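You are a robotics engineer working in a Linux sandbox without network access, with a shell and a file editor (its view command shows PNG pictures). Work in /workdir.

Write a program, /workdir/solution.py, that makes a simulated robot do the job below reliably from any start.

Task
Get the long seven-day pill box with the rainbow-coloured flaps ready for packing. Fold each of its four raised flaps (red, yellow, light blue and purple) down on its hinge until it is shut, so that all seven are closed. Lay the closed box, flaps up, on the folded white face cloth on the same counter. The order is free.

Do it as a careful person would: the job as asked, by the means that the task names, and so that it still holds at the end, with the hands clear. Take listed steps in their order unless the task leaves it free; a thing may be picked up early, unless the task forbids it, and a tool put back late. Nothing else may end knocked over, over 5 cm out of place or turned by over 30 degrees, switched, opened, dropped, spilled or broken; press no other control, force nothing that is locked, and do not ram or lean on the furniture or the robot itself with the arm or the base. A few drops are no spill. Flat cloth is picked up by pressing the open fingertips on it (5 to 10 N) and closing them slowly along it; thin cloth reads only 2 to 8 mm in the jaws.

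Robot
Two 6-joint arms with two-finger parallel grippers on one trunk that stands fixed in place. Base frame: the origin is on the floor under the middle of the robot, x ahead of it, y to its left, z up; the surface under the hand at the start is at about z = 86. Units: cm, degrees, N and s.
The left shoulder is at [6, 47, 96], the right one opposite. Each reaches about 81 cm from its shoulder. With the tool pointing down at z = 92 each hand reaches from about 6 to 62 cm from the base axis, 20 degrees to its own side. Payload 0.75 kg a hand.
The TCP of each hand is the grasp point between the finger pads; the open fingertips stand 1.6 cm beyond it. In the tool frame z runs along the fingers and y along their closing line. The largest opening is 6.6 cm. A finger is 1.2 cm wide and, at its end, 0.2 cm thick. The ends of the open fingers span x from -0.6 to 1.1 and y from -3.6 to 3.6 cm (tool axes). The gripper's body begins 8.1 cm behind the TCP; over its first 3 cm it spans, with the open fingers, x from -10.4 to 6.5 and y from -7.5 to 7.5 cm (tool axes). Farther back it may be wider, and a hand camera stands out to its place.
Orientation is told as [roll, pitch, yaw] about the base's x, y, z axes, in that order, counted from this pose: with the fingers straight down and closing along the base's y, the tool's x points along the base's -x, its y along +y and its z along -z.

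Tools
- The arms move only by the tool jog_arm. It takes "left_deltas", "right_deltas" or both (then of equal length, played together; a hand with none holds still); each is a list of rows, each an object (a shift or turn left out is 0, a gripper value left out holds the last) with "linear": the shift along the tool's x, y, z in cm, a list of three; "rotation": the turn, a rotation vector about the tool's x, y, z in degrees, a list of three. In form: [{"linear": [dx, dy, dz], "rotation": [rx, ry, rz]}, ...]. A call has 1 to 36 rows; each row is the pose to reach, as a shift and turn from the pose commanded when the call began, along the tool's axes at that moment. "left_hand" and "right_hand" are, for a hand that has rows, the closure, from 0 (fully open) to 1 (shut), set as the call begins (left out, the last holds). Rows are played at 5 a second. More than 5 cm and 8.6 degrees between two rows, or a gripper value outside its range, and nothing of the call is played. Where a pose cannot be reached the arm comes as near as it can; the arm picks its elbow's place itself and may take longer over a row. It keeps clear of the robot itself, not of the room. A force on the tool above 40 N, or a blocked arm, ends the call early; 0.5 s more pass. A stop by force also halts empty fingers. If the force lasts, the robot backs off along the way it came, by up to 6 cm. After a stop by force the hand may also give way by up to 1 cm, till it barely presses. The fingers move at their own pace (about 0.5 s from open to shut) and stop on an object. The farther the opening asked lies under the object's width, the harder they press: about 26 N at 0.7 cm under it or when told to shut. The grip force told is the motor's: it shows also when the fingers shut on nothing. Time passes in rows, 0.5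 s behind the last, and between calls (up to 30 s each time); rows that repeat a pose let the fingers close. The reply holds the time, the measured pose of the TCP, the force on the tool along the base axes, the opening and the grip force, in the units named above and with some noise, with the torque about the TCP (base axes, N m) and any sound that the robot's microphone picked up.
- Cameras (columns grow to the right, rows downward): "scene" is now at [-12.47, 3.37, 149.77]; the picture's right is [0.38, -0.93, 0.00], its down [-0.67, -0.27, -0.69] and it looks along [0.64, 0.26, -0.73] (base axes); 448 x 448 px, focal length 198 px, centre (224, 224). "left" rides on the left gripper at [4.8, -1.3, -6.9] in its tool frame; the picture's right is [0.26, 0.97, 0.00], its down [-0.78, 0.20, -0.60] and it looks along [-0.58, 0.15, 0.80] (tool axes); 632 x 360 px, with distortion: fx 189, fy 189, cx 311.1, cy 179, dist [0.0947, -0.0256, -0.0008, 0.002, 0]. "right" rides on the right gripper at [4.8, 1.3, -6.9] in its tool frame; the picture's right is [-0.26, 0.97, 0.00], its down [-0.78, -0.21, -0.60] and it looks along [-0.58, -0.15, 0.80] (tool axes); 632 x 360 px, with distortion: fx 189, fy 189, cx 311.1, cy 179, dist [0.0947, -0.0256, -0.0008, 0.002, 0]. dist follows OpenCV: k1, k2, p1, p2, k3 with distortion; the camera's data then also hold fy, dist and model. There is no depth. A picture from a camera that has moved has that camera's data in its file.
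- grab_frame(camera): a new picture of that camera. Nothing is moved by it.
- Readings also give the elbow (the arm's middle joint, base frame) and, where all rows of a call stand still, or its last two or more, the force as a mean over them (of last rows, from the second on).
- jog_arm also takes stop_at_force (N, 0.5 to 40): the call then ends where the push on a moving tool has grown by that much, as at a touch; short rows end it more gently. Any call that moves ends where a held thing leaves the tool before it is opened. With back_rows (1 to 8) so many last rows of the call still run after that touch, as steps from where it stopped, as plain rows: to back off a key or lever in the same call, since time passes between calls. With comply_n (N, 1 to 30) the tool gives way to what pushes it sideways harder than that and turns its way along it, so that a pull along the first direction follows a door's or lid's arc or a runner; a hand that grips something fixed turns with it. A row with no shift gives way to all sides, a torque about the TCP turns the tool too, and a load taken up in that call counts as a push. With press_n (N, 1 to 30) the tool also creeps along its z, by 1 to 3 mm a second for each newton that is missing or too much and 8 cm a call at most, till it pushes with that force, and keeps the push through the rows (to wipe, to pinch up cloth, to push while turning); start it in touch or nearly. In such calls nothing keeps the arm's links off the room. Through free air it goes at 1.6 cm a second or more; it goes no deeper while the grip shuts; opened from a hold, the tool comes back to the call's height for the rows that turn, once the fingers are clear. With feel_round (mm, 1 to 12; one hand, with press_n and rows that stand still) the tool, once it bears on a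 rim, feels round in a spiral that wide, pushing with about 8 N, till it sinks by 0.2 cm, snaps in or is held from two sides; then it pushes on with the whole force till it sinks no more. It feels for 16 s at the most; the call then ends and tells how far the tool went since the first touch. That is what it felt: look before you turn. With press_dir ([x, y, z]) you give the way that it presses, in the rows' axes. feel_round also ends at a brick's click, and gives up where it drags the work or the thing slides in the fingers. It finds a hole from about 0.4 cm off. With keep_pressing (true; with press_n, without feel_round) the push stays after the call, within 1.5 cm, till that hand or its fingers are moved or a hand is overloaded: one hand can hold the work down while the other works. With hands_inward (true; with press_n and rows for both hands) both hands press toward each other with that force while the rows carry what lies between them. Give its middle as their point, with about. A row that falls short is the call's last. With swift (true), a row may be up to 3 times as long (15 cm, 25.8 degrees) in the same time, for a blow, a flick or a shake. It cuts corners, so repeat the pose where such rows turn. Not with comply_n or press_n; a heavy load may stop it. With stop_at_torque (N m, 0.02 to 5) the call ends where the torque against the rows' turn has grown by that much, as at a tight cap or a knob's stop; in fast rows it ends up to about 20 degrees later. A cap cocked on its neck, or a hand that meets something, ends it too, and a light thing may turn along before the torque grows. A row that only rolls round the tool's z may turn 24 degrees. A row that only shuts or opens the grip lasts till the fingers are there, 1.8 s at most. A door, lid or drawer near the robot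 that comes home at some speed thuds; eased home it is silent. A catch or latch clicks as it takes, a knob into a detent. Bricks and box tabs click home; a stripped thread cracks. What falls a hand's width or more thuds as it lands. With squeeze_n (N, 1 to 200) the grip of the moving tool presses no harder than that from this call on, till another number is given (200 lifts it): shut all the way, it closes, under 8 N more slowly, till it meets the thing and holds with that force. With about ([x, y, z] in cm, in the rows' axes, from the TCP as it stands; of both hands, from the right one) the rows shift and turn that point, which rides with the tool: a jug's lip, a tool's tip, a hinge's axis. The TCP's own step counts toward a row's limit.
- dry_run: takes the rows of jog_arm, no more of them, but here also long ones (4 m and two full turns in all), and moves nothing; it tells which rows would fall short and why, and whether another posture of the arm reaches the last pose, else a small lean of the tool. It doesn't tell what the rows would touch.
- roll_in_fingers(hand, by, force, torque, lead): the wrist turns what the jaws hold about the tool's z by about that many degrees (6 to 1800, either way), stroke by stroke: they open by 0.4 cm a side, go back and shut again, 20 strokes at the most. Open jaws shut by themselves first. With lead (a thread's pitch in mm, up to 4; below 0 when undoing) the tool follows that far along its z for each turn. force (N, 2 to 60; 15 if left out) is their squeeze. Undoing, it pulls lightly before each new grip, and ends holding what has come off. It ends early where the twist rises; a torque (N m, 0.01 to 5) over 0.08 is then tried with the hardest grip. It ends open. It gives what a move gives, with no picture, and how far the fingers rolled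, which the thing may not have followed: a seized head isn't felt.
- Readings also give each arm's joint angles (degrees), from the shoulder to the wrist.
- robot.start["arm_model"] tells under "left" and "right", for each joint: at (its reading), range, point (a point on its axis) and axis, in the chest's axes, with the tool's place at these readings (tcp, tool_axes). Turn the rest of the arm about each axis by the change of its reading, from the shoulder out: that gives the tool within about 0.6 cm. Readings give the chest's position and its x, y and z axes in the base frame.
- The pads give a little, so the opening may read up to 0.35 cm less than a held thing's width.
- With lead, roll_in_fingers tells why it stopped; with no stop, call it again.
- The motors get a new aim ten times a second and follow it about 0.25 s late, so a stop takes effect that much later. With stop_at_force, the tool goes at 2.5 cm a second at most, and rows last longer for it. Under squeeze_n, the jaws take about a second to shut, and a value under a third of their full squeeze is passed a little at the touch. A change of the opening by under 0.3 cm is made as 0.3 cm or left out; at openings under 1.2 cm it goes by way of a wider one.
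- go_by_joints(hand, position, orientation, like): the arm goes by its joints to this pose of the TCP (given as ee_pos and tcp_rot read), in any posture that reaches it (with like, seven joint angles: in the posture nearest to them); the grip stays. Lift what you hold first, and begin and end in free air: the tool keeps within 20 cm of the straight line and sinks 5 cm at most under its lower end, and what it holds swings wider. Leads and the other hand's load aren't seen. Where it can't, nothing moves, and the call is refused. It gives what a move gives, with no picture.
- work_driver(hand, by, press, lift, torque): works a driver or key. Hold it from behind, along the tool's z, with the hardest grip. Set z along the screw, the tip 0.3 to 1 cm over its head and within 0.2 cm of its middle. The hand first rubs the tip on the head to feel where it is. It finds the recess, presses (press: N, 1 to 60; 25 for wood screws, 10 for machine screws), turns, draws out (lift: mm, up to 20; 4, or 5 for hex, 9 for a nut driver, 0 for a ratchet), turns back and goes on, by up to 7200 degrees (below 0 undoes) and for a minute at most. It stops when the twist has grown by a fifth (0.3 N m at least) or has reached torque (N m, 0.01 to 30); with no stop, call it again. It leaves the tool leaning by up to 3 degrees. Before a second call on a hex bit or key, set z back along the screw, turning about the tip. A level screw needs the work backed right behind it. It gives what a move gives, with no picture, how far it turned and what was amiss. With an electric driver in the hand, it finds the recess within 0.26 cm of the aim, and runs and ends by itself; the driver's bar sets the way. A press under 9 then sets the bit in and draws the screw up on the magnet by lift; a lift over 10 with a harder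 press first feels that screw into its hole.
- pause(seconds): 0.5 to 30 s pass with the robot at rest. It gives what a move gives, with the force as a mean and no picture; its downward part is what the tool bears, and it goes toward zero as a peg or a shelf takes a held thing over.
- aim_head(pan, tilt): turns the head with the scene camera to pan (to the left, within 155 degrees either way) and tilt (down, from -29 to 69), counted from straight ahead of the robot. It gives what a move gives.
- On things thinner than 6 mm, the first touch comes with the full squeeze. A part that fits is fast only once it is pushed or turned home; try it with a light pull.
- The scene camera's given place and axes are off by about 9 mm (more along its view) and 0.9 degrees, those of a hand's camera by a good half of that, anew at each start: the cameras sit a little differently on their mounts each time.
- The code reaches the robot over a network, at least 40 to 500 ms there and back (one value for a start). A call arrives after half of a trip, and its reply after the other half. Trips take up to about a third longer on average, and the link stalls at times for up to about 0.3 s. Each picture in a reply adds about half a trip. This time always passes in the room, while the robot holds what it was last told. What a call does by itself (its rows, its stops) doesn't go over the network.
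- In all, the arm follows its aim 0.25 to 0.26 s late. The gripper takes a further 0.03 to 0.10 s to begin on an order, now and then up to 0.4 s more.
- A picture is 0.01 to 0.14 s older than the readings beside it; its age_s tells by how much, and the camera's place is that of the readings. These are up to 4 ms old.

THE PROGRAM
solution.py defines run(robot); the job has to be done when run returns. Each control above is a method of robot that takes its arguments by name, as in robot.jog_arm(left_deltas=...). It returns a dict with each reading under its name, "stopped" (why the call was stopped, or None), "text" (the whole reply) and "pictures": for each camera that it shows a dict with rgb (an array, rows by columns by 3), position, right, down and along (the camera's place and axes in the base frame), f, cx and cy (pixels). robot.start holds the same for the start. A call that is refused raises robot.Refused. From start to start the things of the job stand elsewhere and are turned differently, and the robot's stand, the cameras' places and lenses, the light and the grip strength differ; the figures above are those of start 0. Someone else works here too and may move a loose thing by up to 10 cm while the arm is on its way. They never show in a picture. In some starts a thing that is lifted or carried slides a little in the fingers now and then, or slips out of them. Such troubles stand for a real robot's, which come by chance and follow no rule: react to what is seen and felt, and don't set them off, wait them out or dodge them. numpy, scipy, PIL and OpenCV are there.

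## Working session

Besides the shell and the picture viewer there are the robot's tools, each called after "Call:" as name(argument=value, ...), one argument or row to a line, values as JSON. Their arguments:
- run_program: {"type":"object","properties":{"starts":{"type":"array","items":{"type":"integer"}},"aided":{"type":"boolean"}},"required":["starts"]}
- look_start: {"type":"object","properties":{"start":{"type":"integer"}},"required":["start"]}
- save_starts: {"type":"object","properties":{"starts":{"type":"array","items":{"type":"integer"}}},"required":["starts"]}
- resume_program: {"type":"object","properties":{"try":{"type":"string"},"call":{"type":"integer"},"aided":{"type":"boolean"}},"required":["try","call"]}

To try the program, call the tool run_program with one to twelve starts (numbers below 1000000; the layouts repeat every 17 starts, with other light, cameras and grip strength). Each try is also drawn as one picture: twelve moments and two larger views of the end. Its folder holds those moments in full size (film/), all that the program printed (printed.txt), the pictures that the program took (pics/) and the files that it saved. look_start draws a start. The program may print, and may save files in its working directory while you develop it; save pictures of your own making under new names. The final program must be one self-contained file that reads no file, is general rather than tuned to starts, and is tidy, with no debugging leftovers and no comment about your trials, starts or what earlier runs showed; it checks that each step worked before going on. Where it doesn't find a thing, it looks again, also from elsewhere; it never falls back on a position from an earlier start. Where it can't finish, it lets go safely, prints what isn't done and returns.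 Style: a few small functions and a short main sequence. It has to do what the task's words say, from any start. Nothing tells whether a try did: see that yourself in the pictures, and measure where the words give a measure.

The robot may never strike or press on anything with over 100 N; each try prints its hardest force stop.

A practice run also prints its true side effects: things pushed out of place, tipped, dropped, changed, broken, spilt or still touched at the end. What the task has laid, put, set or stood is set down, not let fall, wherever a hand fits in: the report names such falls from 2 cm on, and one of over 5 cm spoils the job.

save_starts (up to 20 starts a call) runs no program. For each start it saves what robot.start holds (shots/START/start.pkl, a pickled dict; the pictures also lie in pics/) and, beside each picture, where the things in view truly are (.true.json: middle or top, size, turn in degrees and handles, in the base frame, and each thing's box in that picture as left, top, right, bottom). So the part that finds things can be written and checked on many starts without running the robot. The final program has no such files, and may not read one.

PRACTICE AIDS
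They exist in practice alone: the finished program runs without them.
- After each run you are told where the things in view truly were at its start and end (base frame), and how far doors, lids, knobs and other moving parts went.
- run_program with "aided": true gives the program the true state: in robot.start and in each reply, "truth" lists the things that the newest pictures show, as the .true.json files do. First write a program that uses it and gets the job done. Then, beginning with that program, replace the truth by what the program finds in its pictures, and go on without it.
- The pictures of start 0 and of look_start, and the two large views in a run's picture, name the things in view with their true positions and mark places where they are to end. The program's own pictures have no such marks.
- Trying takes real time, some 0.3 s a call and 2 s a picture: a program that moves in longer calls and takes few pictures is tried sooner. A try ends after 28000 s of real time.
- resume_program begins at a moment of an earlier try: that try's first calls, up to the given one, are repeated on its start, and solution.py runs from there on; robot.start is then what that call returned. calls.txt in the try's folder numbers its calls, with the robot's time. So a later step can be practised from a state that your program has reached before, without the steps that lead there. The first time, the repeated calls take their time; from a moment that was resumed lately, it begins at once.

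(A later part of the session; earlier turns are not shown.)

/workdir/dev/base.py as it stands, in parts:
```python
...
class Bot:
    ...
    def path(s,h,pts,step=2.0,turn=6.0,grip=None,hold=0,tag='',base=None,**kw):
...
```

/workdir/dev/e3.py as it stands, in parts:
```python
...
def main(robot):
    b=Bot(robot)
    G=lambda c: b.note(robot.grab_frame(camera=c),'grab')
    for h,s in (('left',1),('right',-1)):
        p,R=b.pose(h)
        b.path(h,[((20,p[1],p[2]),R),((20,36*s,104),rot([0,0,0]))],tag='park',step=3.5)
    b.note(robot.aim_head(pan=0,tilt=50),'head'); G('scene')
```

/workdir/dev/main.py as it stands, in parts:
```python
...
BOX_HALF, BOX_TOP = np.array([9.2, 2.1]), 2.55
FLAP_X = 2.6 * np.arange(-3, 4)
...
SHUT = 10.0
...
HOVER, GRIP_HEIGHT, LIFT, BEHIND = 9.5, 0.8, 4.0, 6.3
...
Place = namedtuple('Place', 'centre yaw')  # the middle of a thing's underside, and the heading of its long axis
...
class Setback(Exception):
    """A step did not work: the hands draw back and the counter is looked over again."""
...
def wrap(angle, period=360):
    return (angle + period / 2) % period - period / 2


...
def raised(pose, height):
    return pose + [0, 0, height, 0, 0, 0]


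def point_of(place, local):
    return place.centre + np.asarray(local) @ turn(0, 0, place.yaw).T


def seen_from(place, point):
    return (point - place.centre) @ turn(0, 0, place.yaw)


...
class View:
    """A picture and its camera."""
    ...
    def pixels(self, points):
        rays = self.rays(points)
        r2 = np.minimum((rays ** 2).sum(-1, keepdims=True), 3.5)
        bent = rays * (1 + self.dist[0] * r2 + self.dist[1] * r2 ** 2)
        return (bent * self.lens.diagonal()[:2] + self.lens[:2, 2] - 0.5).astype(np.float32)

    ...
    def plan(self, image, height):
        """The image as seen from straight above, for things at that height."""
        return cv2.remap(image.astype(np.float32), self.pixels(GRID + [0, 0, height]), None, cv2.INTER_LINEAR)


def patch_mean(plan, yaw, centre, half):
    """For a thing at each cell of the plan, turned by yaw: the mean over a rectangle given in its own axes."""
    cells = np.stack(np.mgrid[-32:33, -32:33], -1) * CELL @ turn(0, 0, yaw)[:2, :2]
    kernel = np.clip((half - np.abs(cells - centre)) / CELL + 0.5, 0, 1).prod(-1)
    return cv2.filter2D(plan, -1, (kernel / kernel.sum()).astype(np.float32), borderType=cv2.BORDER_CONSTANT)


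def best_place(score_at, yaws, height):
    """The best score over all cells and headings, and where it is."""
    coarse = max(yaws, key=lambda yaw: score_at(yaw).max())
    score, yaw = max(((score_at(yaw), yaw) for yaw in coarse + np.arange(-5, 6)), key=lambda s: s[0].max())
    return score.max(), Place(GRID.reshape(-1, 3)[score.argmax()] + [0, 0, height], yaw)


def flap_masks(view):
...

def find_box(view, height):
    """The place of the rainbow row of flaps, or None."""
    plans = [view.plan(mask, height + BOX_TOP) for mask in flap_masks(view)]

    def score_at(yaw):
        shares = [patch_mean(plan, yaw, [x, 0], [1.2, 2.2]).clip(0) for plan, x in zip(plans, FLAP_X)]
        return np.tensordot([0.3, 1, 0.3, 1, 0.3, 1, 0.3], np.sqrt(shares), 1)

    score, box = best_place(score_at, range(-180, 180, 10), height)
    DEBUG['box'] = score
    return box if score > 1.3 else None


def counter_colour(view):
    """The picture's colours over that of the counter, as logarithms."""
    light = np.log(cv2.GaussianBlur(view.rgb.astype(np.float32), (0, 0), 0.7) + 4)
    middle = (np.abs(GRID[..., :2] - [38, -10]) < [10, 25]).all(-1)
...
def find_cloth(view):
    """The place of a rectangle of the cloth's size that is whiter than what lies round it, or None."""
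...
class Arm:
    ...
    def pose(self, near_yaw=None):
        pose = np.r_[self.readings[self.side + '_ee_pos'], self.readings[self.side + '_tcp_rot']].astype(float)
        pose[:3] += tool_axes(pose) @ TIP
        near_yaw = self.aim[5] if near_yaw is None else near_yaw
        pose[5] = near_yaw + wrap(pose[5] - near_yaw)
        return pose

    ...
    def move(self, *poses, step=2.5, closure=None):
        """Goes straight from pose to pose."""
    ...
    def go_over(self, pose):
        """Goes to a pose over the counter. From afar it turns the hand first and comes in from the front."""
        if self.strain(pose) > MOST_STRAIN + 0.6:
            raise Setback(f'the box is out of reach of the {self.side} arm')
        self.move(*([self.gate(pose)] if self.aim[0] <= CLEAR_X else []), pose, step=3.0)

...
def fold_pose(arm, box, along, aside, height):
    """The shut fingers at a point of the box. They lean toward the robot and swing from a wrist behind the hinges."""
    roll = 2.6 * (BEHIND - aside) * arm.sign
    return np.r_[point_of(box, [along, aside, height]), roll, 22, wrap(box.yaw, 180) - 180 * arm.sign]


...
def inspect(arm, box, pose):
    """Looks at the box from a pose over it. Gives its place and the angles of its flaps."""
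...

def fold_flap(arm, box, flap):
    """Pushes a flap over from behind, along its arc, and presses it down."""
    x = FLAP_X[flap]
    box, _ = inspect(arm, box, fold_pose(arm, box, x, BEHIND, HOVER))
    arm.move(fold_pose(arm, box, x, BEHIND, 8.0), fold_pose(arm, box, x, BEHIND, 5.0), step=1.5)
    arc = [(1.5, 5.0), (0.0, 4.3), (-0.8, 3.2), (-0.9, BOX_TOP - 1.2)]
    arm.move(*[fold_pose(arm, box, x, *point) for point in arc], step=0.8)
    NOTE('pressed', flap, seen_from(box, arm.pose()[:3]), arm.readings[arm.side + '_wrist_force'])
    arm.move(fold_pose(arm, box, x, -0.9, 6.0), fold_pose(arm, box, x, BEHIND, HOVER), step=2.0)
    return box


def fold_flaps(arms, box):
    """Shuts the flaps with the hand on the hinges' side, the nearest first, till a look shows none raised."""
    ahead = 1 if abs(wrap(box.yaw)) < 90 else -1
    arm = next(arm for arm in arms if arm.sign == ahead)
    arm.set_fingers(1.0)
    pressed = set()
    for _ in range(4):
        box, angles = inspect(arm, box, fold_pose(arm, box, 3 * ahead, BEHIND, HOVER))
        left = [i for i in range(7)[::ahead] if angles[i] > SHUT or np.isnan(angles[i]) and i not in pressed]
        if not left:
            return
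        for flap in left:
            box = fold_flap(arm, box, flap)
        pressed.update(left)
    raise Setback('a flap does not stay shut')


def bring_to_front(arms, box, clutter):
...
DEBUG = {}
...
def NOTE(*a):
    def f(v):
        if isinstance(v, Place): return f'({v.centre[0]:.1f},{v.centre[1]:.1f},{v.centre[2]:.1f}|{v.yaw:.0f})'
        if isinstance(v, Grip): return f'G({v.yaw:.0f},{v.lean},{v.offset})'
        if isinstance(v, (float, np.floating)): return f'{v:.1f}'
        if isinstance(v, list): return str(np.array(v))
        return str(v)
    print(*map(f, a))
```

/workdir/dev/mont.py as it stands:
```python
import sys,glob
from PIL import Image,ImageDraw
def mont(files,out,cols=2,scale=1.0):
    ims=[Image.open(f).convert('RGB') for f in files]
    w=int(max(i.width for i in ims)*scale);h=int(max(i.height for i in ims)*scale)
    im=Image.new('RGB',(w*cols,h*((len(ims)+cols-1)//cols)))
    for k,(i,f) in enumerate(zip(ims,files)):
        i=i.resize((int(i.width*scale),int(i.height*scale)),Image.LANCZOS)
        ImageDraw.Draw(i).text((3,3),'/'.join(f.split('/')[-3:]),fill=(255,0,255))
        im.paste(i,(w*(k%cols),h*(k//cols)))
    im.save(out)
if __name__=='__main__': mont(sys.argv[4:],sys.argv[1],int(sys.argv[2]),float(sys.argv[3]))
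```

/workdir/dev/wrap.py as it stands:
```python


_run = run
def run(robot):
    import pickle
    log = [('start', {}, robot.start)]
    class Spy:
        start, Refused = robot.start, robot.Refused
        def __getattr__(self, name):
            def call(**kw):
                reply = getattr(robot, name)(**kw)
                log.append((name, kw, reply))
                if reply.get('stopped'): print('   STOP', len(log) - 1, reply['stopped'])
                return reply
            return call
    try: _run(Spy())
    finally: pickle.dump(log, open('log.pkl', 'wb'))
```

Call:
run_program(
  starts=[4,1,6],
  aided=true,
)

```text
start 4: the program ran to its end; ended at 791 s after 335 calls; force stops 0; side effects: none; picture: runs/005_start4/film.png
truly, at the start (base frame, cm): Monday lid of the pill box middle [43.3, -0.7, 90.5], turned to 100.0 degrees (shut 0.0, open 125.0); Wednesday lid of the pill box middle [41.5, -5.6, 90.5], turned to 100.0 degrees (shut 0.0, open 125.0); Friday lid of the pill box middle [39.7, -10.4, 90.5], turned to 100.0 degrees (shut 0.0, open 125.0); Sunday lid of the pill box middle [37.9, -15.3, 90.5], turned to 100.0 degrees (shut 0.0, open 125.0); pill box middle [38.2, -7.1, 87.1], turned -111.0 degrees; face cloth middle [35.0, 18.6, 86.6], its own corners [[22.8, 24.7, 86.3], [22.9, 24.3, 86.9], [47.0, 24.0, 86.9], [46.9, 24.5, 86.3]], 52% lying open; Tuesday lid of the pill box middle [39.9, -2.2, 88.4], turned to -0.0 degrees (shut 0.0, open 125.0); Thursday lid of the pill box middle [38.1, -7.1, 88.4], turned to -0.0 degrees (shut 0.0, open 125.0); hot towel cabinet switch middle [44.8, 23.0, 89.4], turned to -7.0 degrees (shut -7.0, open 7.0); kettle switch middle [52.3, 2.8, 89.8], turned to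 0.0 degrees (shut 0.0, open 14.0); Saturday lid of the pill box middle [36.3, -11.9, 88.4], turned to -0.0 degrees (shut 0.0, open 125.0); kettle lid middle [62.1, 8.0, 107.5], turned to -0.0 degrees (shut 0.0, open 82.0); kettle middle [62.0, 5.2, 97.4], turned -90.0 degrees; vitamin tablet middle [45.9, -24.3, 86.8], turned -90.0 degrees; vitamin tablet middle [45.9, -26.7, 86.8], turned -90.0 degrees; electric toothbrush middle [47.0, -35.5, 96.7], turned -90.0 degrees
truly, at the end (base frame, cm): Monday lid of the pill box middle [25.6, 0.6, 88.4], turned to -0.0 degrees (shut 0.0, open 125.0); Wednesday lid of the pill box middle [30.8, 0.1, 88.4], turned to -0.0 degrees (shut 0.0, open 125.0); Friday lid of the pill box middle [36.0, -0.5, 88.4], turned to -0.0 degrees (shut 0.0, open 125.0); Sunday lid of the pill box middle [41.4, 1.6, 90.5], turned to 99.9 degrees (shut 0.0, open 125.0); pill box middle [33.4, -0.1, 87.1], turned -6.0 degrees; face cloth middle [35.0, 18.6, 86.6], its own corners [[22.8, 24.7, 86.3], [22.9, 24.3, 86.9], [47.0, 24.0, 86.9], [46.9, 24.5, 86.3]], 52% lying open; Saturday lid of the pill box middle [38.6, -0.7, 88.4], turned to -0.0 degrees (shut 0.0, open 125.0); Thursday lid of the pill box middle [33.4, -0.2, 88.4], turned to -0.0 degrees (shut 0.0, open 125.0); kettle switch middle [52.3, 2.8, 89.8], turned to 0.0 degrees (shut 0.0, open 14.0); Tuesday lid of the pill box middle [28.2, 0.3, 88.4], turned to -0.0 degrees (shut 0.0, open 125.0); kettle middle [62.0, 5.2, 97.4], turned -90.0 degrees; kettle lid middle [62.1, 8.0, 107.5], turned to -0.0 degrees (shut 0.0, open 82.0); kettle base middle [62.0, 8.3, 87.1], turned -90.0 degrees; aroma diffuser power button middle [56.5, -12.5, 88.0], slid to -0.0 (shut 0.0, open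 0.3); electric toothbrush button middle [45.6, -35.5, 97.6], slid to -0.0 (shut 0.0, open 0.3); aroma diffuser lid middle [63.0, -12.5, 95.6], turned to -0.0 degrees (shut 0.0, open 100.0)
truly, parts that move: Monday lid of the pill box turns from 0 (shut) to 125 (open) degrees: 100 at the start, -0 to 100 on the way, -0 at the end; Wednesday lid of the pill box turns from 0 (shut) to 125 (open) degrees: 100 at the start, -0 to 100 on the way, -0 at the end; Friday lid of the pill box turns from 0 (shut) to 125 (open) degrees: 100 at the start, -0 to 100 on the way, -0 at the end; Sunday lid of the pill box turns from 0 (shut) to 125 (open) degrees: 100 at the start, 99.9 to 100 on the way, 99.9 at the end; Tuesday lid of the pill box turns from 0 (shut) to 125 (open) degrees: -0 at the start, -0 to -0 on the way, -0 at the end; Thursday lid of the pill box turns from 0 (shut) to 125 (open) degrees: -0 at the start, -0 to -0 on the way, -0 at the end; hot towel cabinet switch turns from -7 (shut) to 7 (open) degrees: -7 at the start, -7 to -7 on the way, -7 at the end; kettle switch turns from 0 (shut) to 14 (open) degrees: 0 at the start, 0 to 0 on the way, 0 at the end
3,0.4,86.1|-5) [ nan  nan  nan  nan  nan  nan 112.] [24] 0.6
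Starting afresh: the box is no longer where it was seen.
survey (33.5,1.5,86.0|-4) (35.5,19.0,87.0|-1) 3.2 1.9
plan left G(-184,20,2.6) G(-180,20,2.6) (34.0,-1.0,86.0|0)
inspect (33.2,1.1,86.1|-9) [ 0.  0.  4.  2.  0.  0. nan] [350 350] 3.2
survey (34.0,-1.0,86.0|5) (35.5,19.0,87.0|-1) 3.2 1.9
inspect (33.8,-1.3,86.1|-1) [ nan  nan  nan  nan   0.   0. 100.] [185] 1.2
inspect (33.8,-1.7,86.3|0) [ 0.  0.  0.  0.  0. nan nan] [383 383] 2.4
pressed 0 [-7.9 -1.3  2.7] [-0.8 -0.7 10.3]
inspect (33.8,-1.6,86.3|0) [nan  0.  2.  0.  0.  0. nan] [374 374] 2.8
pressed 1 [-5.3 -1.3  2.6] [-0.7 -3.6 11.3]
inspect (33.8,-1.4,86.3|-1) [nan nan  2.  0.  0.  0. nan] [318 318] 2.6
pressed 2 [-2.7 -1.3  2.6] [-0.4 -1.9 11.6]
inspect (33.9,-1.1,86.3|-2) [ nan  nan  nan   0.   0.   0. 100.] [248 248] 2.2
pressed 3 [-0.1 -1.3  2.6] [ 0.7 -3.2 10.9]
inspect (34.0,-1.5,86.2|0) [ nan  nan  nan  nan  nan  nan 110.] [24] 0.6
Starting afresh: the box is no longer where it was seen.
survey (34.0,-0.5,86.0|1) (35.5,19.0,87.0|-1) 3.3 1.9
inspect (33.7,-0.8,86.1|-4) [ nan  nan  nan  nan   0.   0. 100.] [191] 1.2
inspect (33.7,-1.2,86.3|-3) [ 0.  0.  0.  0.  0. nan nan] [381 381] 2.4
pressed 0 [-7.9 -1.4  2.7] [-0.8 -2.2 11.8]
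inspect (33.7,-1.1,86.2|-3) [nan  0.  0.  0.  0.  0. nan] [375 375] 2.7
pressed 1 [-5.4 -1.3  2.7] [-1.2 -0.4  9.4]
inspect (33.7,-1.0,86.3|-3) [nan nan  0.  0.  0.  0. nan] [307 307] 2.5
pressed 2 [-2.8 -1.3  2.6] [-0.4 -3.1  9.4]
inspect (33.7,-0.6,86.2|-5) [ nan  nan  nan   0.   0.   0. 100.] [235 235] 2.0
pressed 3 [-0.  -1.3  2.7] [ 0.6 -0.8  9.8]
inspect (33.9,-1.3,86.2|-1) [ nan  nan  nan  nan  nan  nan 112.] [25] 0.7
Starting afresh: the box is no longer where it was seen.
survey (34.0,0.0,86.0|0) (35.5,19.0,87.0|-1) 3.3 1.9
inspect (33.6,-0.6,86.1|-6) [ nan  nan  nan  nan   0.   0. 100.] [185] 1.2
inspect (33.7,-1.0,86.3|-5) [ 0.  0.  0.  0.  0. nan nan] [379 379] 2.3
pressed 0 [-7.9 -1.3  2.7] [-1.1  2.  10.9]
inspect (33.7,-0.8,86.3|-5) [nan  0.  0.  0.  0.  0. nan] [359 359] 2.8
pressed 1 [-5.4 -1.4  2.7] [-0.8 -1.9 10.5]
inspect (33.7,-0.7,86.3|-5) [nan nan  0.  0.  0.  0. nan] [304 304] 2.4
pressed 2 [-2.7 -1.4  2.6] [ 0.  -2.6 12.4]
inspect (33.7,-0.3,86.2|-7) [ nan  nan  nan   0.   0.   0. 100.] [237 237] 2.1
pressed 3 [-0.1 -1.5  2.6] [ 2.  -5.1 12.3]
inspect (33.8,-0.3,86.2|-7) [ nan  nan  nan  nan  nan  nan 110.] [21] 0.7
Starting afresh: the box is no longer where it was seen.
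Not done

start 1: the program ran to its end; ended at 311 s after 109 calls; force stops 0; side effects: none; picture: runs/005_start1/film.png
truly, at the start (base frame, cm): Monday lid of the pill box middle [50.5, 5.7, 90.5], turned to 100.0 degrees (shut 0.0, open 125.0); Wednesday lid of the pill box middle [45.5, 4.5, 90.5], turned to 100.0 degrees (shut 0.0, open 125.0); Friday lid of the pill box middle [40.4, 3.2, 90.5], turned to 100.0 degrees (shut 0.0, open 125.0); Sunday lid of the pill box middle [35.4, 1.9, 90.5], turned to 100.0 degrees (shut 0.0, open 125.0); pill box middle [42.3, 6.3, 87.1], turned -166.0 degrees; face cloth middle [35.0, 18.6, 86.6], its own corners [[22.9, 24.7, 86.3], [23.0, 24.2, 86.9], [47.0, 24.0, 86.9], [46.9, 24.4, 86.3]], 52% lying open; Saturday lid of the pill box middle [37.2, 5.1, 88.4], turned to -0.0 degrees (shut 0.0, open 125.0); Thursday lid of the pill box middle [42.3, 6.4, 88.4], turned to -0.0 degrees (shut 0.0, open 125.0); hot towel cabinet switch middle [44.8, 23.0, 89.4], turned to -7.0 degrees (shut -7.0, open 7.0); vitamin tablet middle [33.2, -16.6, 86.8], turned -90.0 degrees; vitamin tablet middle [35.3, -17.8, 86.8], turned -90.0 degrees; tablet dish middle [34.0, -17.8, 86.8], turned -90.0 degrees; vitamin tablet middle [33.2, -19.0, 86.8], turned -90.0 degrees; Tuesday lid of the pill box middle [47.3, 7.7, 88.4], turned to -0.0 degrees (shut 0.0, open 125.0); kettle switch middle [52.3, 2.7, 89.8], turned to 0.0 degrees (shut 0.0, open 14.0); hot towel cabinet door middle [44.7, 37.9, 105.9], turned to -0.0 degrees (shut 0.0, open 110.0)
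truly, at the end (base frame, cm): Monday lid of the pill box middle [41.8, -1.6, 90.5], turned to 100.0 degrees (shut 0.0, open 125.0); Wednesday lid of the pill box middle [36.6, -1.7, 90.5], turned to 100.0 degrees (shut 0.0, open 125.0); Friday lid of the pill box middle [31.4, -1.4, 90.5], turned to 88.3 degrees (shut 0.0, open 125.0); Sunday lid of the pill box middle [26.2, -1.8, 90.5], turned to 94.2 degrees (shut 0.0, open 125.0); pill box middle [33.9, 0.8, 87.1], turned -178.0 degrees; face cloth middle [35.0, 18.6, 86.6], its own corners [[22.9, 24.7, 86.3], [23.0, 24.2, 86.9], [47.0, 24.0, 86.9], [46.9, 24.4, 86.3]], 52% lying open; Thursday lid of the pill box middle [33.9, 0.9, 88.4], turned to -0.0 degrees (shut 0.0, open 125.0); Tuesday lid of the pill box middle [39.1, 1.0, 88.4], turned to -0.0 degrees (shut 0.0, open 125.0); Saturday lid of the pill box middle [28.7, 0.7, 88.4], turned to -0.0 degrees (shut 0.0, open 125.0); vitamin tablet middle [33.2, -16.6, 86.8], turned -90.0 degrees; vitamin tablet middle [35.3, -17.8, 86.8], turned -90.0 degrees; tablet dish middle [34.0, -17.8, 86.8], turned -90.0 degrees; vitamin tablet middle [33.2, -19.0, 86.8], turned -90.0 degrees; kettle switch middle [52.3, 2.7, 89.8], turned to 0.0 degrees (shut 0.0, open 14.0); aroma diffuser power button middle [56.5, -12.5, 88.0], slid to -0.0 (shut 0.0, open 0.3); hot towel cabinet door middle [44.7, 37.9, 105.9], turned to -0.0 degrees (shut 0.0, open 110.0)
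truly, parts that move: Monday lid of the pill box turns from 0 (shut) to 125 (open) degrees: 100 at the start, 100 to 100 on the way, 100 at the end; Wednesday lid of the pill box turns from 0 (shut) to 125 (open) degrees: 100 at the start, 100 to 100 on the way, 100 at the end; Friday lid of the pill box turns from 0 (shut) to 125 (open) degrees: 100 at the start, 88.3 to 100 on the way, 88.3 at the end; Sunday lid of the pill box turns from 0 (shut) to 125 (open) degrees: 100 at the start, 94.2 to 100 on the way, 94.2 at the end; Saturday lid of the pill box turns from 0 (shut) to 125 (open) degrees: -0 at the start, -0 to -0 on the way, -0 at the end; Thursday lid of the pill box turns from 0 (shut) to 125 (open) degrees: -0 at the start, -0 to -0 on the way, -0 at the end; hot towel cabinet switch turns from -7 (shut) to 7 (open) degrees: -7 at the start, -7 to -7 on the way, -7 at the end; Tuesday lid of the pill box turns from 0 (shut) to 125 (open) degrees: -0 at the start, -0 to -0 on the way, -0 at the end
survey (43.5,5.5,86.0|-169) (35.5,18.5,87.0|1) 2.2 1.8
plan left G(-169,20,2.6) G(-180,20,2.6) (35.0,0.0,86.0|0)
inspect (41.5,5.5,85.9|-165) [100.   0. 100.   0. 100.   0.  98.] [400 400] 2.9
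survey (35.0,0.0,86.0|-182) (35.5,18.5,87.0|1) 2.2 1.7
inspect (34.2,-0.5,86.1|-182) [108.   0.  nan  nan  nan  nan  nan] [106] 1.3
Starting afresh: the box is no longer where it was seen.
survey (35.0,0.0,86.0|-181) (35.5,18.5,87.0|1) 2.1 1.7
inspect (34.5,-0.1,85.9|-183) [110.   2.  nan  nan  nan  nan  nan] [116] 1.3
Starting afresh: the box is no longer where it was seen.
survey (35.0,0.0,86.0|-181) (35.5,18.5,87.0|1) 2.1 1.7
inspect (34.2,-0.6,86.1|-182) [106.   2.  nan  nan  nan  nan  nan] [104] 1.2
Starting afresh: the box is no longer where it was seen.
survey (35.0,0.0,86.0|-182) (35.5,18.5,87.0|1) 2.2 1.7
inspect (34.9,-0.2,86.0|175) [102.   0.  nan  nan  nan  nan  nan] [118 144] 1.4
Starting afresh: the box is no longer where it was seen.
survey (35.0,0.0,86.0|-181) (35.5,18.5,87.0|1) 2.2 1.7
inspect (34.3,-0.5,86.0|-183) [106.   0.  nan  nan  nan  nan  nan] [114] 1.2
Starting afresh: the box is no longer where it was seen.
survey (35.0,0.0,86.0|-182) (35.5,18.5,87.0|1) 2.2 1.7
inspect (34.6,-0.2,85.8|-182) [110.   2.  nan  nan  nan  nan  nan] [113] 1.3
Starting afresh: the box is no longer where it was seen.
survey (35.0,0.0,86.0|-182) (35.5,18.5,87.0|1) 2.1 1.7
inspect (34.5,-0.3,86.0|-183) [108.   0.  nan  nan  nan  nan  nan] [106] 1.2
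Starting afresh: the box is no longer where it was seen.
survey (35.0,0.0,86.0|-181) (35.5,18.5,87.0|1) 2.1 1.7
inspect (34.4,-0.0,86.1|-183) [110.   0.  nan  nan  nan  nan  nan] [114] 1.3
Starting afresh: the box is no longer where it was seen.
survey (35.0,0.0,86.0|-182) (35.5,18.5,87.0|1) 2.2 1.7
inspect (34.3,-0.2,85.9|-183) [108.   2.  nan  nan  nan  nan  nan] [119] 1.3
Starting afresh: the box is no longer where it was seen.
survey (35.0,0.0,86.0|-181) (35.5,18.5,87.0|1) 2.1 1.7
inspect (34.2,-0.5,86.1|-182) [106.   0.  nan  nan  nan  nan  nan] [108] 1.3
Starting afresh: the box is no longer where it was seen.
survey (35.0,0.0,86.0|-182) (35.5,18.5,87.0|1) 2.2 1.7
inspect (34.2,-0.6,86.0|-182) [106.   0.  nan  nan  nan  nan  nan] [111] 1.2
Starting afresh: the box is no longer where it was seen.
Not done

start 6: the program ran to its end; ended at 750 s after 292 calls; force stops 0; side effects: none; picture: runs/005_start6/film.png
truly, at the start (base frame, cm): Monday lid of the pill box middle [38.8, -2.8, 90.5], turned to 100.0 degrees (shut 0.0, open 125.0); Wednesday lid of the pill box middle [38.8, 2.4, 90.5], turned to 100.0 degrees (shut 0.0, open 125.0); Friday lid of the pill box middle [38.7, 7.6, 90.5], turned to 100.0 degrees (shut 0.0, open 125.0); Sunday lid of the pill box middle [38.7, 12.8, 90.5], turned to 100.0 degrees (shut 0.0, open 125.0); pill box middle [41.3, 5.0, 87.1], turned 90.0 degrees; face cloth middle [40.0, 23.6, 86.6], its own corners [[27.9, 29.6, 86.3], [28.0, 29.2, 86.9], [52.0, 29.0, 86.9], [51.9, 29.4, 86.3]], 52% lying open; Tuesday lid of the pill box middle [41.4, -0.2, 88.4], turned to -0.0 degrees (shut 0.0, open 125.0); Saturday lid of the pill box middle [41.4, 10.2, 88.4], turned to -0.0 degrees (shut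 0.0, open 125.0); Thursday lid of the pill box middle [41.4, 5.0, 88.4], turned to -0.0 degrees (shut 0.0, open 125.0); hot towel cabinet switch middle [49.8, 28.0, 89.4], turned to -7.0 degrees (shut -7.0, open 7.0); vitamin tablet middle [42.6, -19.3, 86.8], turned -90.0 degrees; tablet dish middle [43.4, -20.5, 86.8], turned -90.0 degrees; vitamin tablet middle [42.6, -21.7, 86.8], turned -90.0 degrees; hot towel cabinet door middle [49.7, 42.9, 105.9], turned to 0.0 degrees (shut 0.0, open 110.0); kettle switch middle [57.3, 7.7, 89.8], turned to 0.0 degrees (shut 0.0, open 14.0); aroma diffuser power button middle [61.5, -7.5, 88.0], slid to -0.0 (shut 0.0, open 0.3)
truly, at the end (base frame, cm): Monday lid of the pill box middle [46.8, -3.1, 90.5], turned to 100.0 degrees (shut 0.0, open 125.0); Wednesday lid of the pill box middle [41.4, -1.0, 88.4], turned to -0.0 degrees (shut 0.0, open 125.0); Friday lid of the pill box middle [36.2, -1.6, 88.4], turned to -0.0 degrees (shut 0.0, open 125.0); Sunday lid of the pill box middle [31.0, -2.2, 88.4], turned to -0.0 degrees (shut 0.0, open 125.0); pill box middle [38.8, -1.4, 87.1], turned -173.0 degrees; face cloth middle [40.0, 23.6, 86.6], its own corners [[27.9, 29.6, 86.3], [28.0, 29.2, 86.9], [52.0, 29.0, 86.9], [51.9, 29.4, 86.3]], 52% lying open; Tuesday lid of the pill box middle [44.0, -0.7, 88.4], turned to -0.0 degrees (shut 0.0, open 125.0); Thursday lid of the pill box middle [38.8, -1.3, 88.4], turned to -0.0 degrees (shut 0.0, open 125.0); Saturday lid of the pill box middle [33.6, -1.9, 88.4], turned to -0.0 degrees (shut 0.0, open 125.0); vitamin tablet middle [42.6, -19.3, 86.8], turned -90.0 degrees; vitamin tablet middle [44.7, -20.5, 86.8], turned -90.0 degrees; tablet dish middle [43.4,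 -20.5, 86.8], turned -90.0 degrees; aroma diffuser power button middle [61.5, -7.5, 88.0], slid to -0.0 (shut 0.0, open 0.3); vitamin tablet middle [42.6, -21.7, 86.8], turned -90.0 degrees; kettle switch middle [57.3, 7.7, 89.8], turned to 0.0 degrees (shut 0.0, open 14.0); aroma diffuser lid middle [68.0, -7.5, 95.6], turned to -0.0 degrees (shut 0.0, open 100.0)
truly, parts that move: Monday lid of the pill box turns from 0 (shut) to 125 (open) degrees: 100 at the start, 100 to 100 on the way, 100 at the end; Wednesday lid of the pill box turns from 0 (shut) to 125 (open) degrees: 100 at the start, -0 to 100 on the way, -0 at the end; Friday lid of the pill box turns from 0 (shut) to 125 (open) degrees: 100 at the start, -0 to 100 on the way, -0 at the end; Sunday lid of the pill box turns from 0 (shut) to 125 (open) degrees: 100 at the start, -0 to 100 on the way, -0 at the end; Tuesday lid of the pill box turns from 0 (shut) to 125 (open) degrees: -0 at the start, -0 to -0 on the way, -0 at the end; Saturday lid of the pill box turns from 0 (shut) to 125 (open) degrees: -0 at the start, -0 to -0 on the way, -0 at the end; Thursday lid of the pill box turns from 0 (shut) to 125 (open) degrees: -0 at the start, -0 to -0 on the way, -0 at the end; hot towel cabinet switch turns from -7 (shut) to 7 (open) degrees: -7 at the start, -7 to -7 on the way, -7 at the end
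[ 7.7 -1.7  3.4] [-0.9  2.  14.3]
inspect (37.9,-1.1,85.7|-170) [nan  0.  0.  0.  0.  0. nan] [374 374] 3.3
pressed 5 [ 5.1 -1.5  3.6] [-0.9  2.  16.2]
inspect (37.9,-1.2,85.8|-169) [100.   0.   0.   0.   0.   0.  nan] [359 359] 2.9
pressed 4 [ 2.4 -1.7  3.6] [-0.3  1.5 13. ]
inspect (38.0,-0.4,86.7|-168) [106.   0.  nan  nan  nan  nan  nan] [71] 0.9
Starting afresh: the box is no longer where it was seen.
survey (37.5,-1.0,86.0|-170) (39.5,23.5,87.0|-2) 3.2 2.2
inspect (37.9,-1.1,86.2|-168) [100.   0.   2.   0.  nan  nan  nan] [212 212] 1.9
inspect (37.9,-1.6,85.9|-169) [nan nan  0.  0.  0.  0.  2.] [402 402] 2.6
pressed 6 [ 7.5 -1.6  3.4] [-1.1  1.  13.7]
inspect (37.8,-1.7,85.8|-167) [nan  0.  0.  0.  0.  0. nan] [381 381] 3.3
pressed 5 [ 4.8 -1.5  3.6] [-1.   0.6 14.9]
inspect (37.7,-1.9,85.9|-167) [100.   0.   2.   0.   0.   0.  nan] [353 353] 3.0
pressed 4 [ 2.3 -1.6  3.5] [-0.7  0.1 13.5]
inspect (37.7,-1.5,86.9|-166) [104.   0.  nan  nan  nan  nan  nan] [72] 0.9
Starting afresh: the box is no longer where it was seen.
survey (37.0,-2.0,86.0|-167) (39.5,23.5,87.0|-2) 3.2 2.2
plan right G(193,20,2.6) G(180,20,2.6) (38.0,0.0,86.0|0)
inspect (37.3,-2.4,86.0|-166) [nan  0.  0.  0.  4.  2.  0.] [363 363] 3.4
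survey (38.5,0.5,86.0|-181) (39.5,23.5,87.0|-2) 3.1 2.2
inspect (38.6,-0.1,86.0|-181) [100.   2.   2.   0.  nan  nan  nan] [214 214] 1.8
inspect (38.7,-0.5,85.9|-181) [nan nan  0.  0.  0.  0.  0.] [386 386] 2.4
pressed 6 [ 7.9 -1.6  3.2] [-0.3  1.4 13. ]
inspect (38.7,-0.6,85.8|-180) [nan  0.  0.  0.  0.  0.  0.] [408 408] 3.3
pressed 5 [ 5.1 -1.4  3.4] [-1.4  0.6 14.1]
inspect (38.7,-0.5,85.7|-180) [100.   2.   0.   0.   0.   0.  nan] [354 360] 3.0
pressed 4 [ 2.6 -1.5  3.5] [ 0.2  0.6 13.7]
inspect (38.8,0.4,86.4|-178) [106.   0.  nan  nan  nan  nan  nan] [62] 0.9
Starting afresh: the box is no longer where it was seen.
survey (38.5,0.0,86.0|-180) (39.5,23.5,87.0|-2) 3.2 2.2
inspect (38.5,-0.4,86.1|-178) [102.   0.   0.   0.  nan  nan  nan] [202 202] 1.9
inspect (38.5,-0.9,85.9|-179) [nan nan  0.  0.  0.  0.  0.] [358 358] 2.7
pressed 6 [ 7.8 -1.6  3.3] [ 0.6  2.4 14.1]
inspect (38.5,-1.1,85.7|-177) [nan  0.  2.  0.  0.  0.  0.] [390 390] 3.1
pressed 5 [ 5.1 -1.6  3.6] [-1.   0.7 14.9]
inspect (38.5,-1.2,85.8|-176) [100.   2.   0.   0.   0.   0.  nan] [357 358] 3.0
pressed 4 [ 2.5 -1.6  3.6] [ 1.   5.6 13.1]
inspect (38.5,-0.5,86.5|-175) [106.   0.  nan  nan  nan  nan  nan] [67] 0.8
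Starting afresh: the box is no longer where it was seen.
Not done
```

```bash
cd /workdir && head -20 runs/005_start4/printed.txt | cut -c1-150; ls runs/005_start4/pics | head -24 | tr '\n' ' '; python3 - <<'EOF'
import sys,glob; sys.path.insert(0,'dev')
from mont import mont
f=[p for p in sorted(glob.glob('runs/005_start4/pics/*.png')) if 'scene' not in p][2:8]
mont(f,'/tmp/a.png',3,0.9)
EOF
```

```text
survey (41.5,-8.0,86.0|-111) (35.5,19.0,87.0|-1) 2.9 1.9
plan right G(69,0,0) G(180,0,0) (35.0,-2.0,86.0|0)
inspect (38.4,-7.2,85.8|-107) [100.   0. 102.   0. 100.   4.  nan] [302 309] 2.3
survey (32.0,-1.0,86.0|-9) (35.0,19.0,87.0|-1) 2.5 1.9
inspect (31.5,-0.8,86.0|-7) [nan nan nan nan 82.  0. 98.] [147] 1.1
inspect (31.5,-1.8,86.4|-7) [102.   0.  90.   0.  nan  nan  nan] [275 275] 1.9
pressed 0 [-7.7 -1.2  2.6] [-0.5 -1.9 10.3]
inspect (31.5,-1.9,86.4|-7) [nan  0. 92.  0. 88.  0. nan] [274 274] 2.5
pressed 1 [-5.1 -1.2  2.5] [ 0.  -4.6 11.2]
inspect (31.4,-1.5,86.1|-8) [nan nan 90.  0. 86.  0. nan] [253 253] 2.0
pressed 2 [-2.5 -1.2  2.8] [-1.  -0.8 10.5]
inspect (31.4,-1.4,86.1|-8) [ nan  nan  nan   0.  86.   0. 100.] [221 220] 2.0
pressed 3 [ 0.2 -1.2  2.8] [ 0.2 -0.8  9.4]
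inspect (31.3,-0.7,86.2|-11) [ nan  nan  nan  nan  84.  56. 102.] [128] 1.3
pressed 4 [ 2.7 -1.2  2.6] [ 0.8 -2.   7.7]
inspect (31.5,-0.9,86.4|-7) [ nan  nan  nan  nan  nan  nan 102.] [29] 0.7
Starting afresh: the box is no longer where it was seen.
survey (32.0,-1.0,86.0|-5) (35.5,19.0,87.0|-1) 3.2 1.9
inspect (31.3,-1.1,86.0|-10) [ nan  nan  nan  nan   0.   0. 100.] [170] 1.2
inspect (31.4,-1.6,86.3|-8) [ 0.  0.  0.  0.  0. nan nan] [377 377] 2.4
000_left.json 000_left.png 000_right.json 000_right.png 000_scene.json 000_scene.png 005_scene.json 005_scene.png 008_right.json 008_right.png 031_scene.json 031_scene.png 037_left.json 037_left.png 040_left.json 040_left.png 046_left.json 046_left.png 053_left.json 053_left.png 059_left.json 059_left.png 066_left.json 066_left.png 
```

View /tmp/a.png

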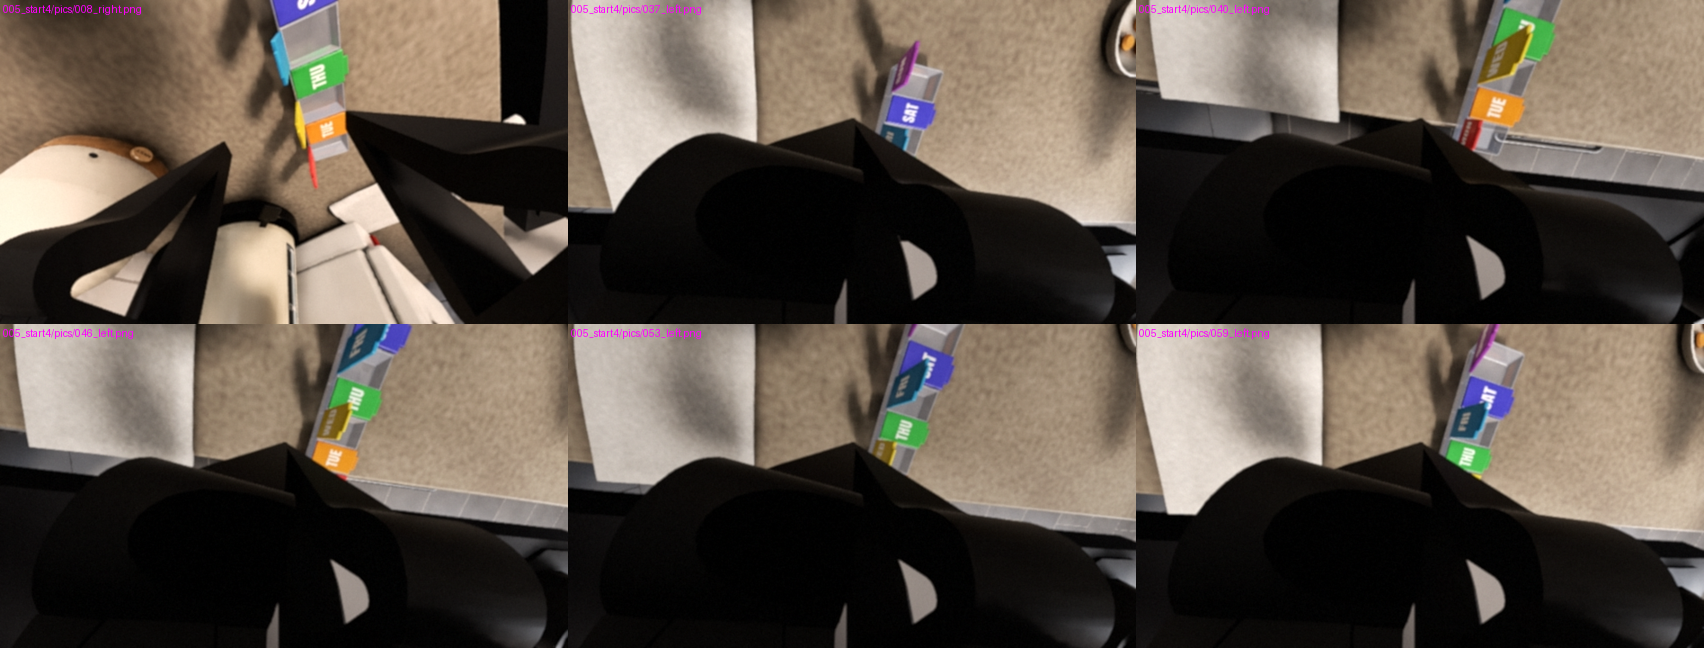

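```bash
cd /workdir && cat > dev/t10.py <<'EOF'
import sys,pickle; sys.path.insert(0,'/workdir/dev')
from main import *
ims=[]
COL=[(255,0,0),(255,128,0),(255,255,0),(0,255,0),(0,200,255),(0,0,255),(200,0,255)]
for run in sys.argv[1:]:
    L=pickle.load(open(f'runs/{run}/log.pkl','rb'))
    r=[e[-1] for e in L[1:] if 'scene' in e[-1].get('pictures',{})]; r=r[-1] if run[:3]=='004' else [e[-1] for e in L if e[0]=='grab_frame'][0]
    v=View(r['pictures']['scene']); T={t['name']:t for t in r['truth']}
    tb=Place(np.r_[T['pill box']['centre'][:2],86],T['pill box']['yaw']); b=find_box(v,86); c=find_cloth(v)
    NOTE(run,tb,b,DEBUG['box'],'cloth err',c.centre-T['face cloth']['centre'])
    u=v.pixels(tb.centre+[0,0,2]).astype(int); Z=8
    m=np.zeros_like(v.rgb)
    for k,mk in zip(COL,flap_masks(v)): m[mk]=k
    out=[]
    for im in (v.rgb,m):
        im=cv2.resize(im[u[1]-28:u[1]+28,u[0]-34:u[0]+34],None,fx=Z,fy=Z,interpolation=cv2.INTER_NEAREST)
        for pl,col in ((tb,(255,255,255)),(b,(255,0,255))):
            q=(v.pixels(point_of(pl,[[-9.2,-2.1,2.55],[9.2,-2.1,2.55],[9.2,2.1,2.55],[-9.2,2.1,2.55]]))-u+[34,28]+.5)*Z
            cv2.polylines(im,[q.astype(np.int32)],True,col,1)
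        out.append(im)
    ims.append(np.vstack(out))
cv2.imwrite('/tmp/a.png',np.hstack(ims)[...,::-1])
EOF
python3 dev/t10.py 005_start4 004_start12 005_start1
```

```text
005_start4 (38.2,-7.1,86.0|-111) (41.5,-8.0,86.0|-111) 2.9 cloth err [0.5 0.4 0.4]
004_start12 (44.5,-21.9,86.0|129) (45.0,-22.0,86.0|121) 1.8 cloth err [-2.  -1.6  0.4]
005_start1 (42.3,6.3,86.0|-166) (43.5,5.5,86.0|-169) 2.2 cloth err [ 0.5 -0.1  0.4]
```

View /tmp/a.png

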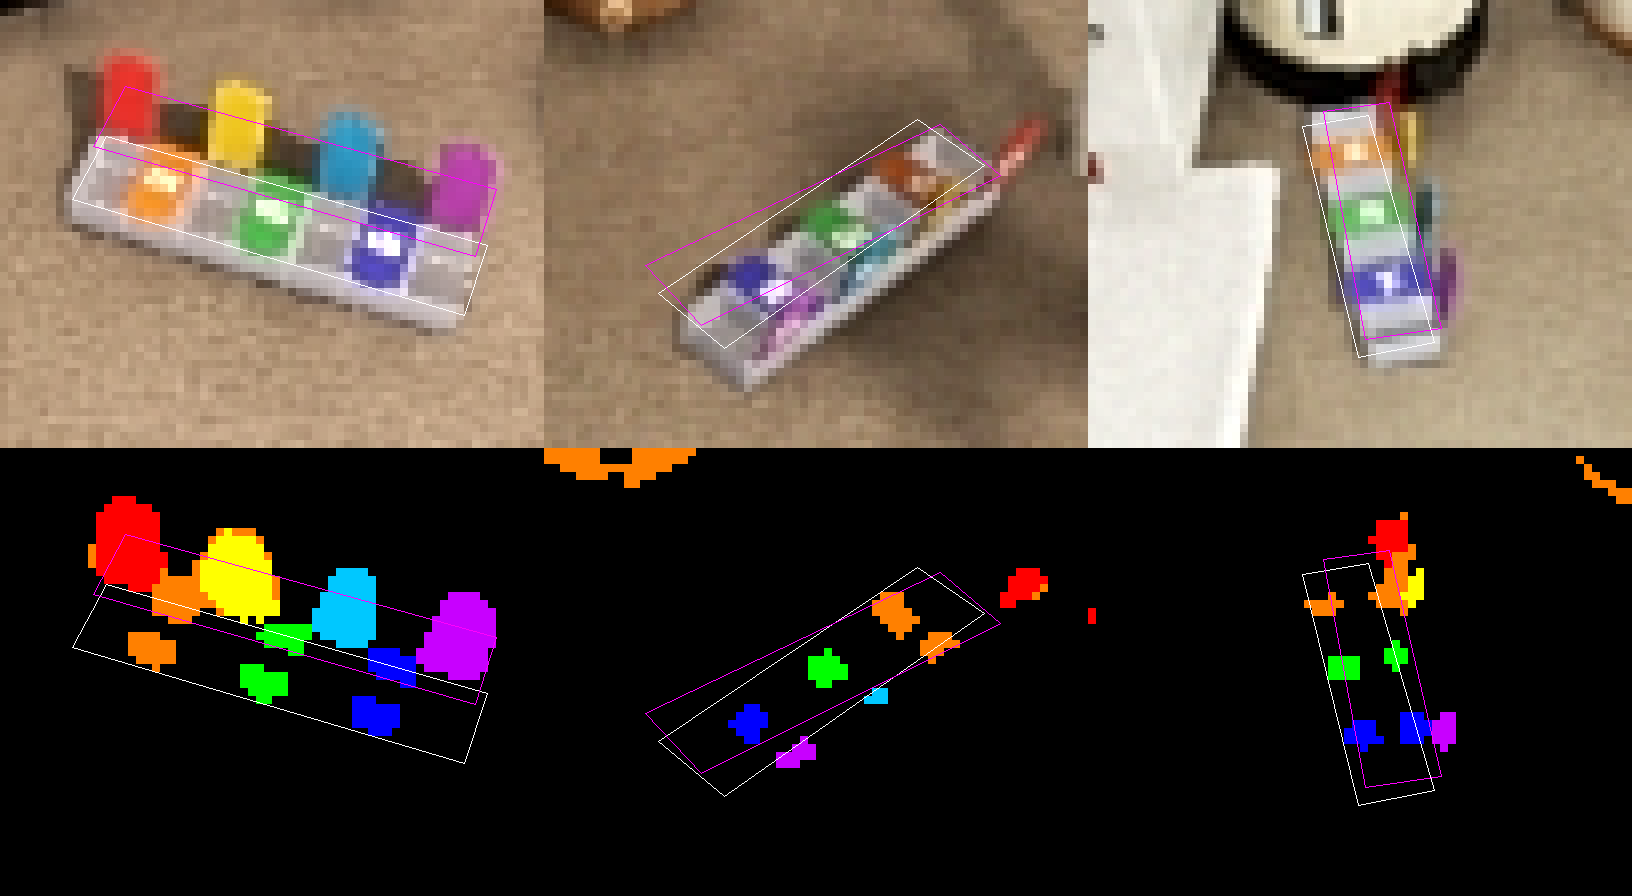

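```bash
cd /workdir && cat > dev/ed.py <<'EOF'
import re
class Src:
    def __init__(s): s.t=open('/workdir/dev/main.py').read()
    def fn(s,name,new):
        m=re.search(r'^def '+name+r'\(.*?(?=^\n\n(?:def |class |# |DEBUG))',s.t,re.S|re.M)
        s.t=s.t[:m.start()]+new.strip('\n')+'\n'+s.t[m.end():]
    def rep(s,a,b):
        assert a in s.t,a
        s.t=s.t.replace(a,b)
    def save(s): open('/workdir/dev/main.py','w').write(s.t)
EOF
python3 - <<'EOF'
import sys; sys.path.insert(0,'dev')
from ed import Src
s=Src()
s.fn('find_box','''
def find_box(view, height):
    """The place of the rainbow row of flaps, of which every other one may stand up, or None."""
    masks = flap_masks(view)
    low, high = ([view.plan(mask, height + z) for mask in masks] for z in (BOX_TOP, 5.0))

    def flap_score(i, yaw):
        share = patch_mean(low[i], yaw, [FLAP_X[i], 0], [1.2, 2.2]).clip(0)
        if i % 2:
            return np.sqrt(share)
        return 0.5 * np.sqrt(np.maximum(share, patch_mean(high[i], yaw, [FLAP_X[i], 2.6], [1.2, 0.8])))

    score, box = best_place(lambda yaw: sum(flap_score(i, yaw) for i in range(7)), range(-180, 180, 10), height)
    DEBUG['box'] = score
    return box if score > 2.0 else None
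''')
s.fn('fold_flap','''
def inspect_flaps(arm, box, along):
    return inspect(arm, box, fold_pose(arm, box, along, 0.5, HOVER + 0.5))


def fold_flap(arm, box, flap):
    """Pushes a flap over from behind with the shut fingers, along its arc, and presses it down."""
    def at(aside, height):
        return fold_pose(arm, box, FLAP_X[flap], aside, height)

    arm.move(at(BEHIND, HOVER), step=1.0, closure=1.0)
    arm.move(at(BEHIND, 5.0), at(1.8, 5.0), at(0.3, 4.2), at(-0.4, 3.2), at(-0.4, BOX_TOP - 1.2), step=0.9)
    NOTE('pressed', flap, seen_from(box, arm.pose()[:3]), arm.readings[arm.side + '_wrist_force'])
    arm.move(at(0.0, HOVER + 0.5), step=2.0)
''')
s.fn('fold_flaps','''
def fold_flaps(arms, box):
    """Shuts the flaps with the hand on the hinges' side, the nearest first, till a look shows none raised."""
    ahead = 1 if abs(wrap(box.yaw)) < 90 else -1
    arm = next(arm for arm in arms if arm.sign == ahead)
    pressed = set()
    for _ in range(4):
        box, angles = inspect_flaps(arm, box, -1.5 * ahead)
        to_do = [i for i in range(7)[::ahead] if angles[i] > SHUT or np.isnan(angles[i]) and i not in pressed]
        if not to_do:
            return
        for flap in to_do:
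            box, _ = inspect_flaps(arm, box, 0.7 * FLAP_X[flap])
            fold_flap(arm, box, flap)
        pressed.update(to_do)
    raise Setback('a flap does not stay shut')
''')
s.rep("pose, step=3.0)","pose, step=3.0, closure=0.0)")
s.rep('''"""Goes to a pose over the counter. From afar''','''"""Goes to a pose over the counter, fingers open. From afar''')
s.rep("    print(*map(f, a))","    print(*map(f, a), file=open('notes.txt', 'a') if DEBUG.get('file') else None)")
s.save()
t=open('dev/wrap.py').read().replace("    import pickle\n","    import pickle\n    DEBUG['file'] = 1\n")
open('dev/wrap.py','w').write(t)
EOF
cat > dev/t11.py <<'EOF'
import sys,pickle,json,time; sys.path.insert(0,'/workdir/dev')
from main import *
def ev(name,pic,T):
    v=View(pic); tb=Place(np.r_[T['pill box']['centre'][:2],86],T['pill box']['yaw']); t=time.time(); b=find_box(v,86); sc=DEBUG['box']; t=time.time()-t
    u=v.pixels(tb.centre+[0,0,3]).astype(int); v.rgb=v.rgb.copy(); v.rgb[u[1]-32:u[1]+32,u[0]-32:u[0]+32]=0; find_box(v,86)
    NOTE(name,sc,*((b.centre[:2]-tb.centre[:2],wrap(b.yaw-tb.yaw)) if b else ('none',)),'hidden',DEBUG['box'],t)
for s in range(17):
    ev(s,pickle.load(open(f'shots/{s}/start.pkl','rb'))['pictures']['scene'],{t['name']:t for t in json.load(open(f'shots/{s}/pics/000_scene.true.json'))['things']})
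for s in (1,6,7,9,11,12,15,16):
    r=pickle.load(open(f'runs/004_start{s}/log.pkl','rb'))[-1][1]; ev(f'p{s}',r['pictures']['scene'],{t['name']:t for t in r['truth']})
EOF
python3 dev/t11.py; cat dev/main.py dev/wrap.py > solution.py
```

```text
0 4.3 [ 1.3 -0.5] -2.0 hidden 0.3 0.8
1 3.5 [ 0.7 -0.3] -1.0 hidden 0.8 0.8
2 2.9 [-1.5 -1.1] -1.0 hidden 0.3 0.8
3 3.0 [ 2.  -0.5] 0.0 hidden 0.3 0.8
4 4.3 [0.8 0.1] -1.0 hidden 0.9 0.8
5 4.3 [0.8 0.1] -1.0 hidden 0.9 0.8
6 4.0 [-0.3  0.5] 0.0 hidden 0.5 0.8
7 3.5 [-1.1 -0.3] -1.0 hidden 0.6 0.8
8 4.0 [-0.8 -1.3] -1.0 hidden 0.3 0.8
9 2.9 [-1.1  1.3] 1.0 hidden 0.7 0.8
10 4.0 [-1.3  1.2] 2.0 hidden 0.4 0.8
11 3.4 [-0.7  0.3] -2.0 hidden 0.5 0.8
12 2.5 [-0.5 -0.6] 3.0 hidden 0.9 0.8
13 4.2 [-0.1  1.6] -1.0 hidden 0.7 0.8
14 3.7 [ 0.4 -0.2] 0.0 hidden 0.3 0.9
15 2.0 [ 0.5 -0.6] 0.0 hidden 0.7 0.8
16 3.3 [1.6 0.8] 0.0 hidden 0.3 0.8
p1 3.2 [ 1.2 -0.8] -3.0 hidden 0.7 0.8
p6 3.9 [-0.3  0.5] 0.0 hidden 0.9 0.8
p7 3.3 [-1.1 -0.3] -1.0 hidden 0.9 0.8
p9 2.9 [-1.1  1.3] 2.0 hidden 0.6 0.7
p11 3.1 [-0.7  0.3] -1.0 hidden 0.8 0.7
p12 2.7 [ 0.  -1.1] 2.0 hidden 0.9 0.7
p15 1.9 none hidden 0.6 0.7
p16 3.4 [1.1 0.8] -1.0 hidden 0.5 0.7
```

```bash
cd /workdir && sed -i 's/return box if score > 2.0 else None/return box if score > 1.4 else None/' dev/main.py && cat dev/main.py dev/wrap.py > solution.py
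```

```text
(no output)
```

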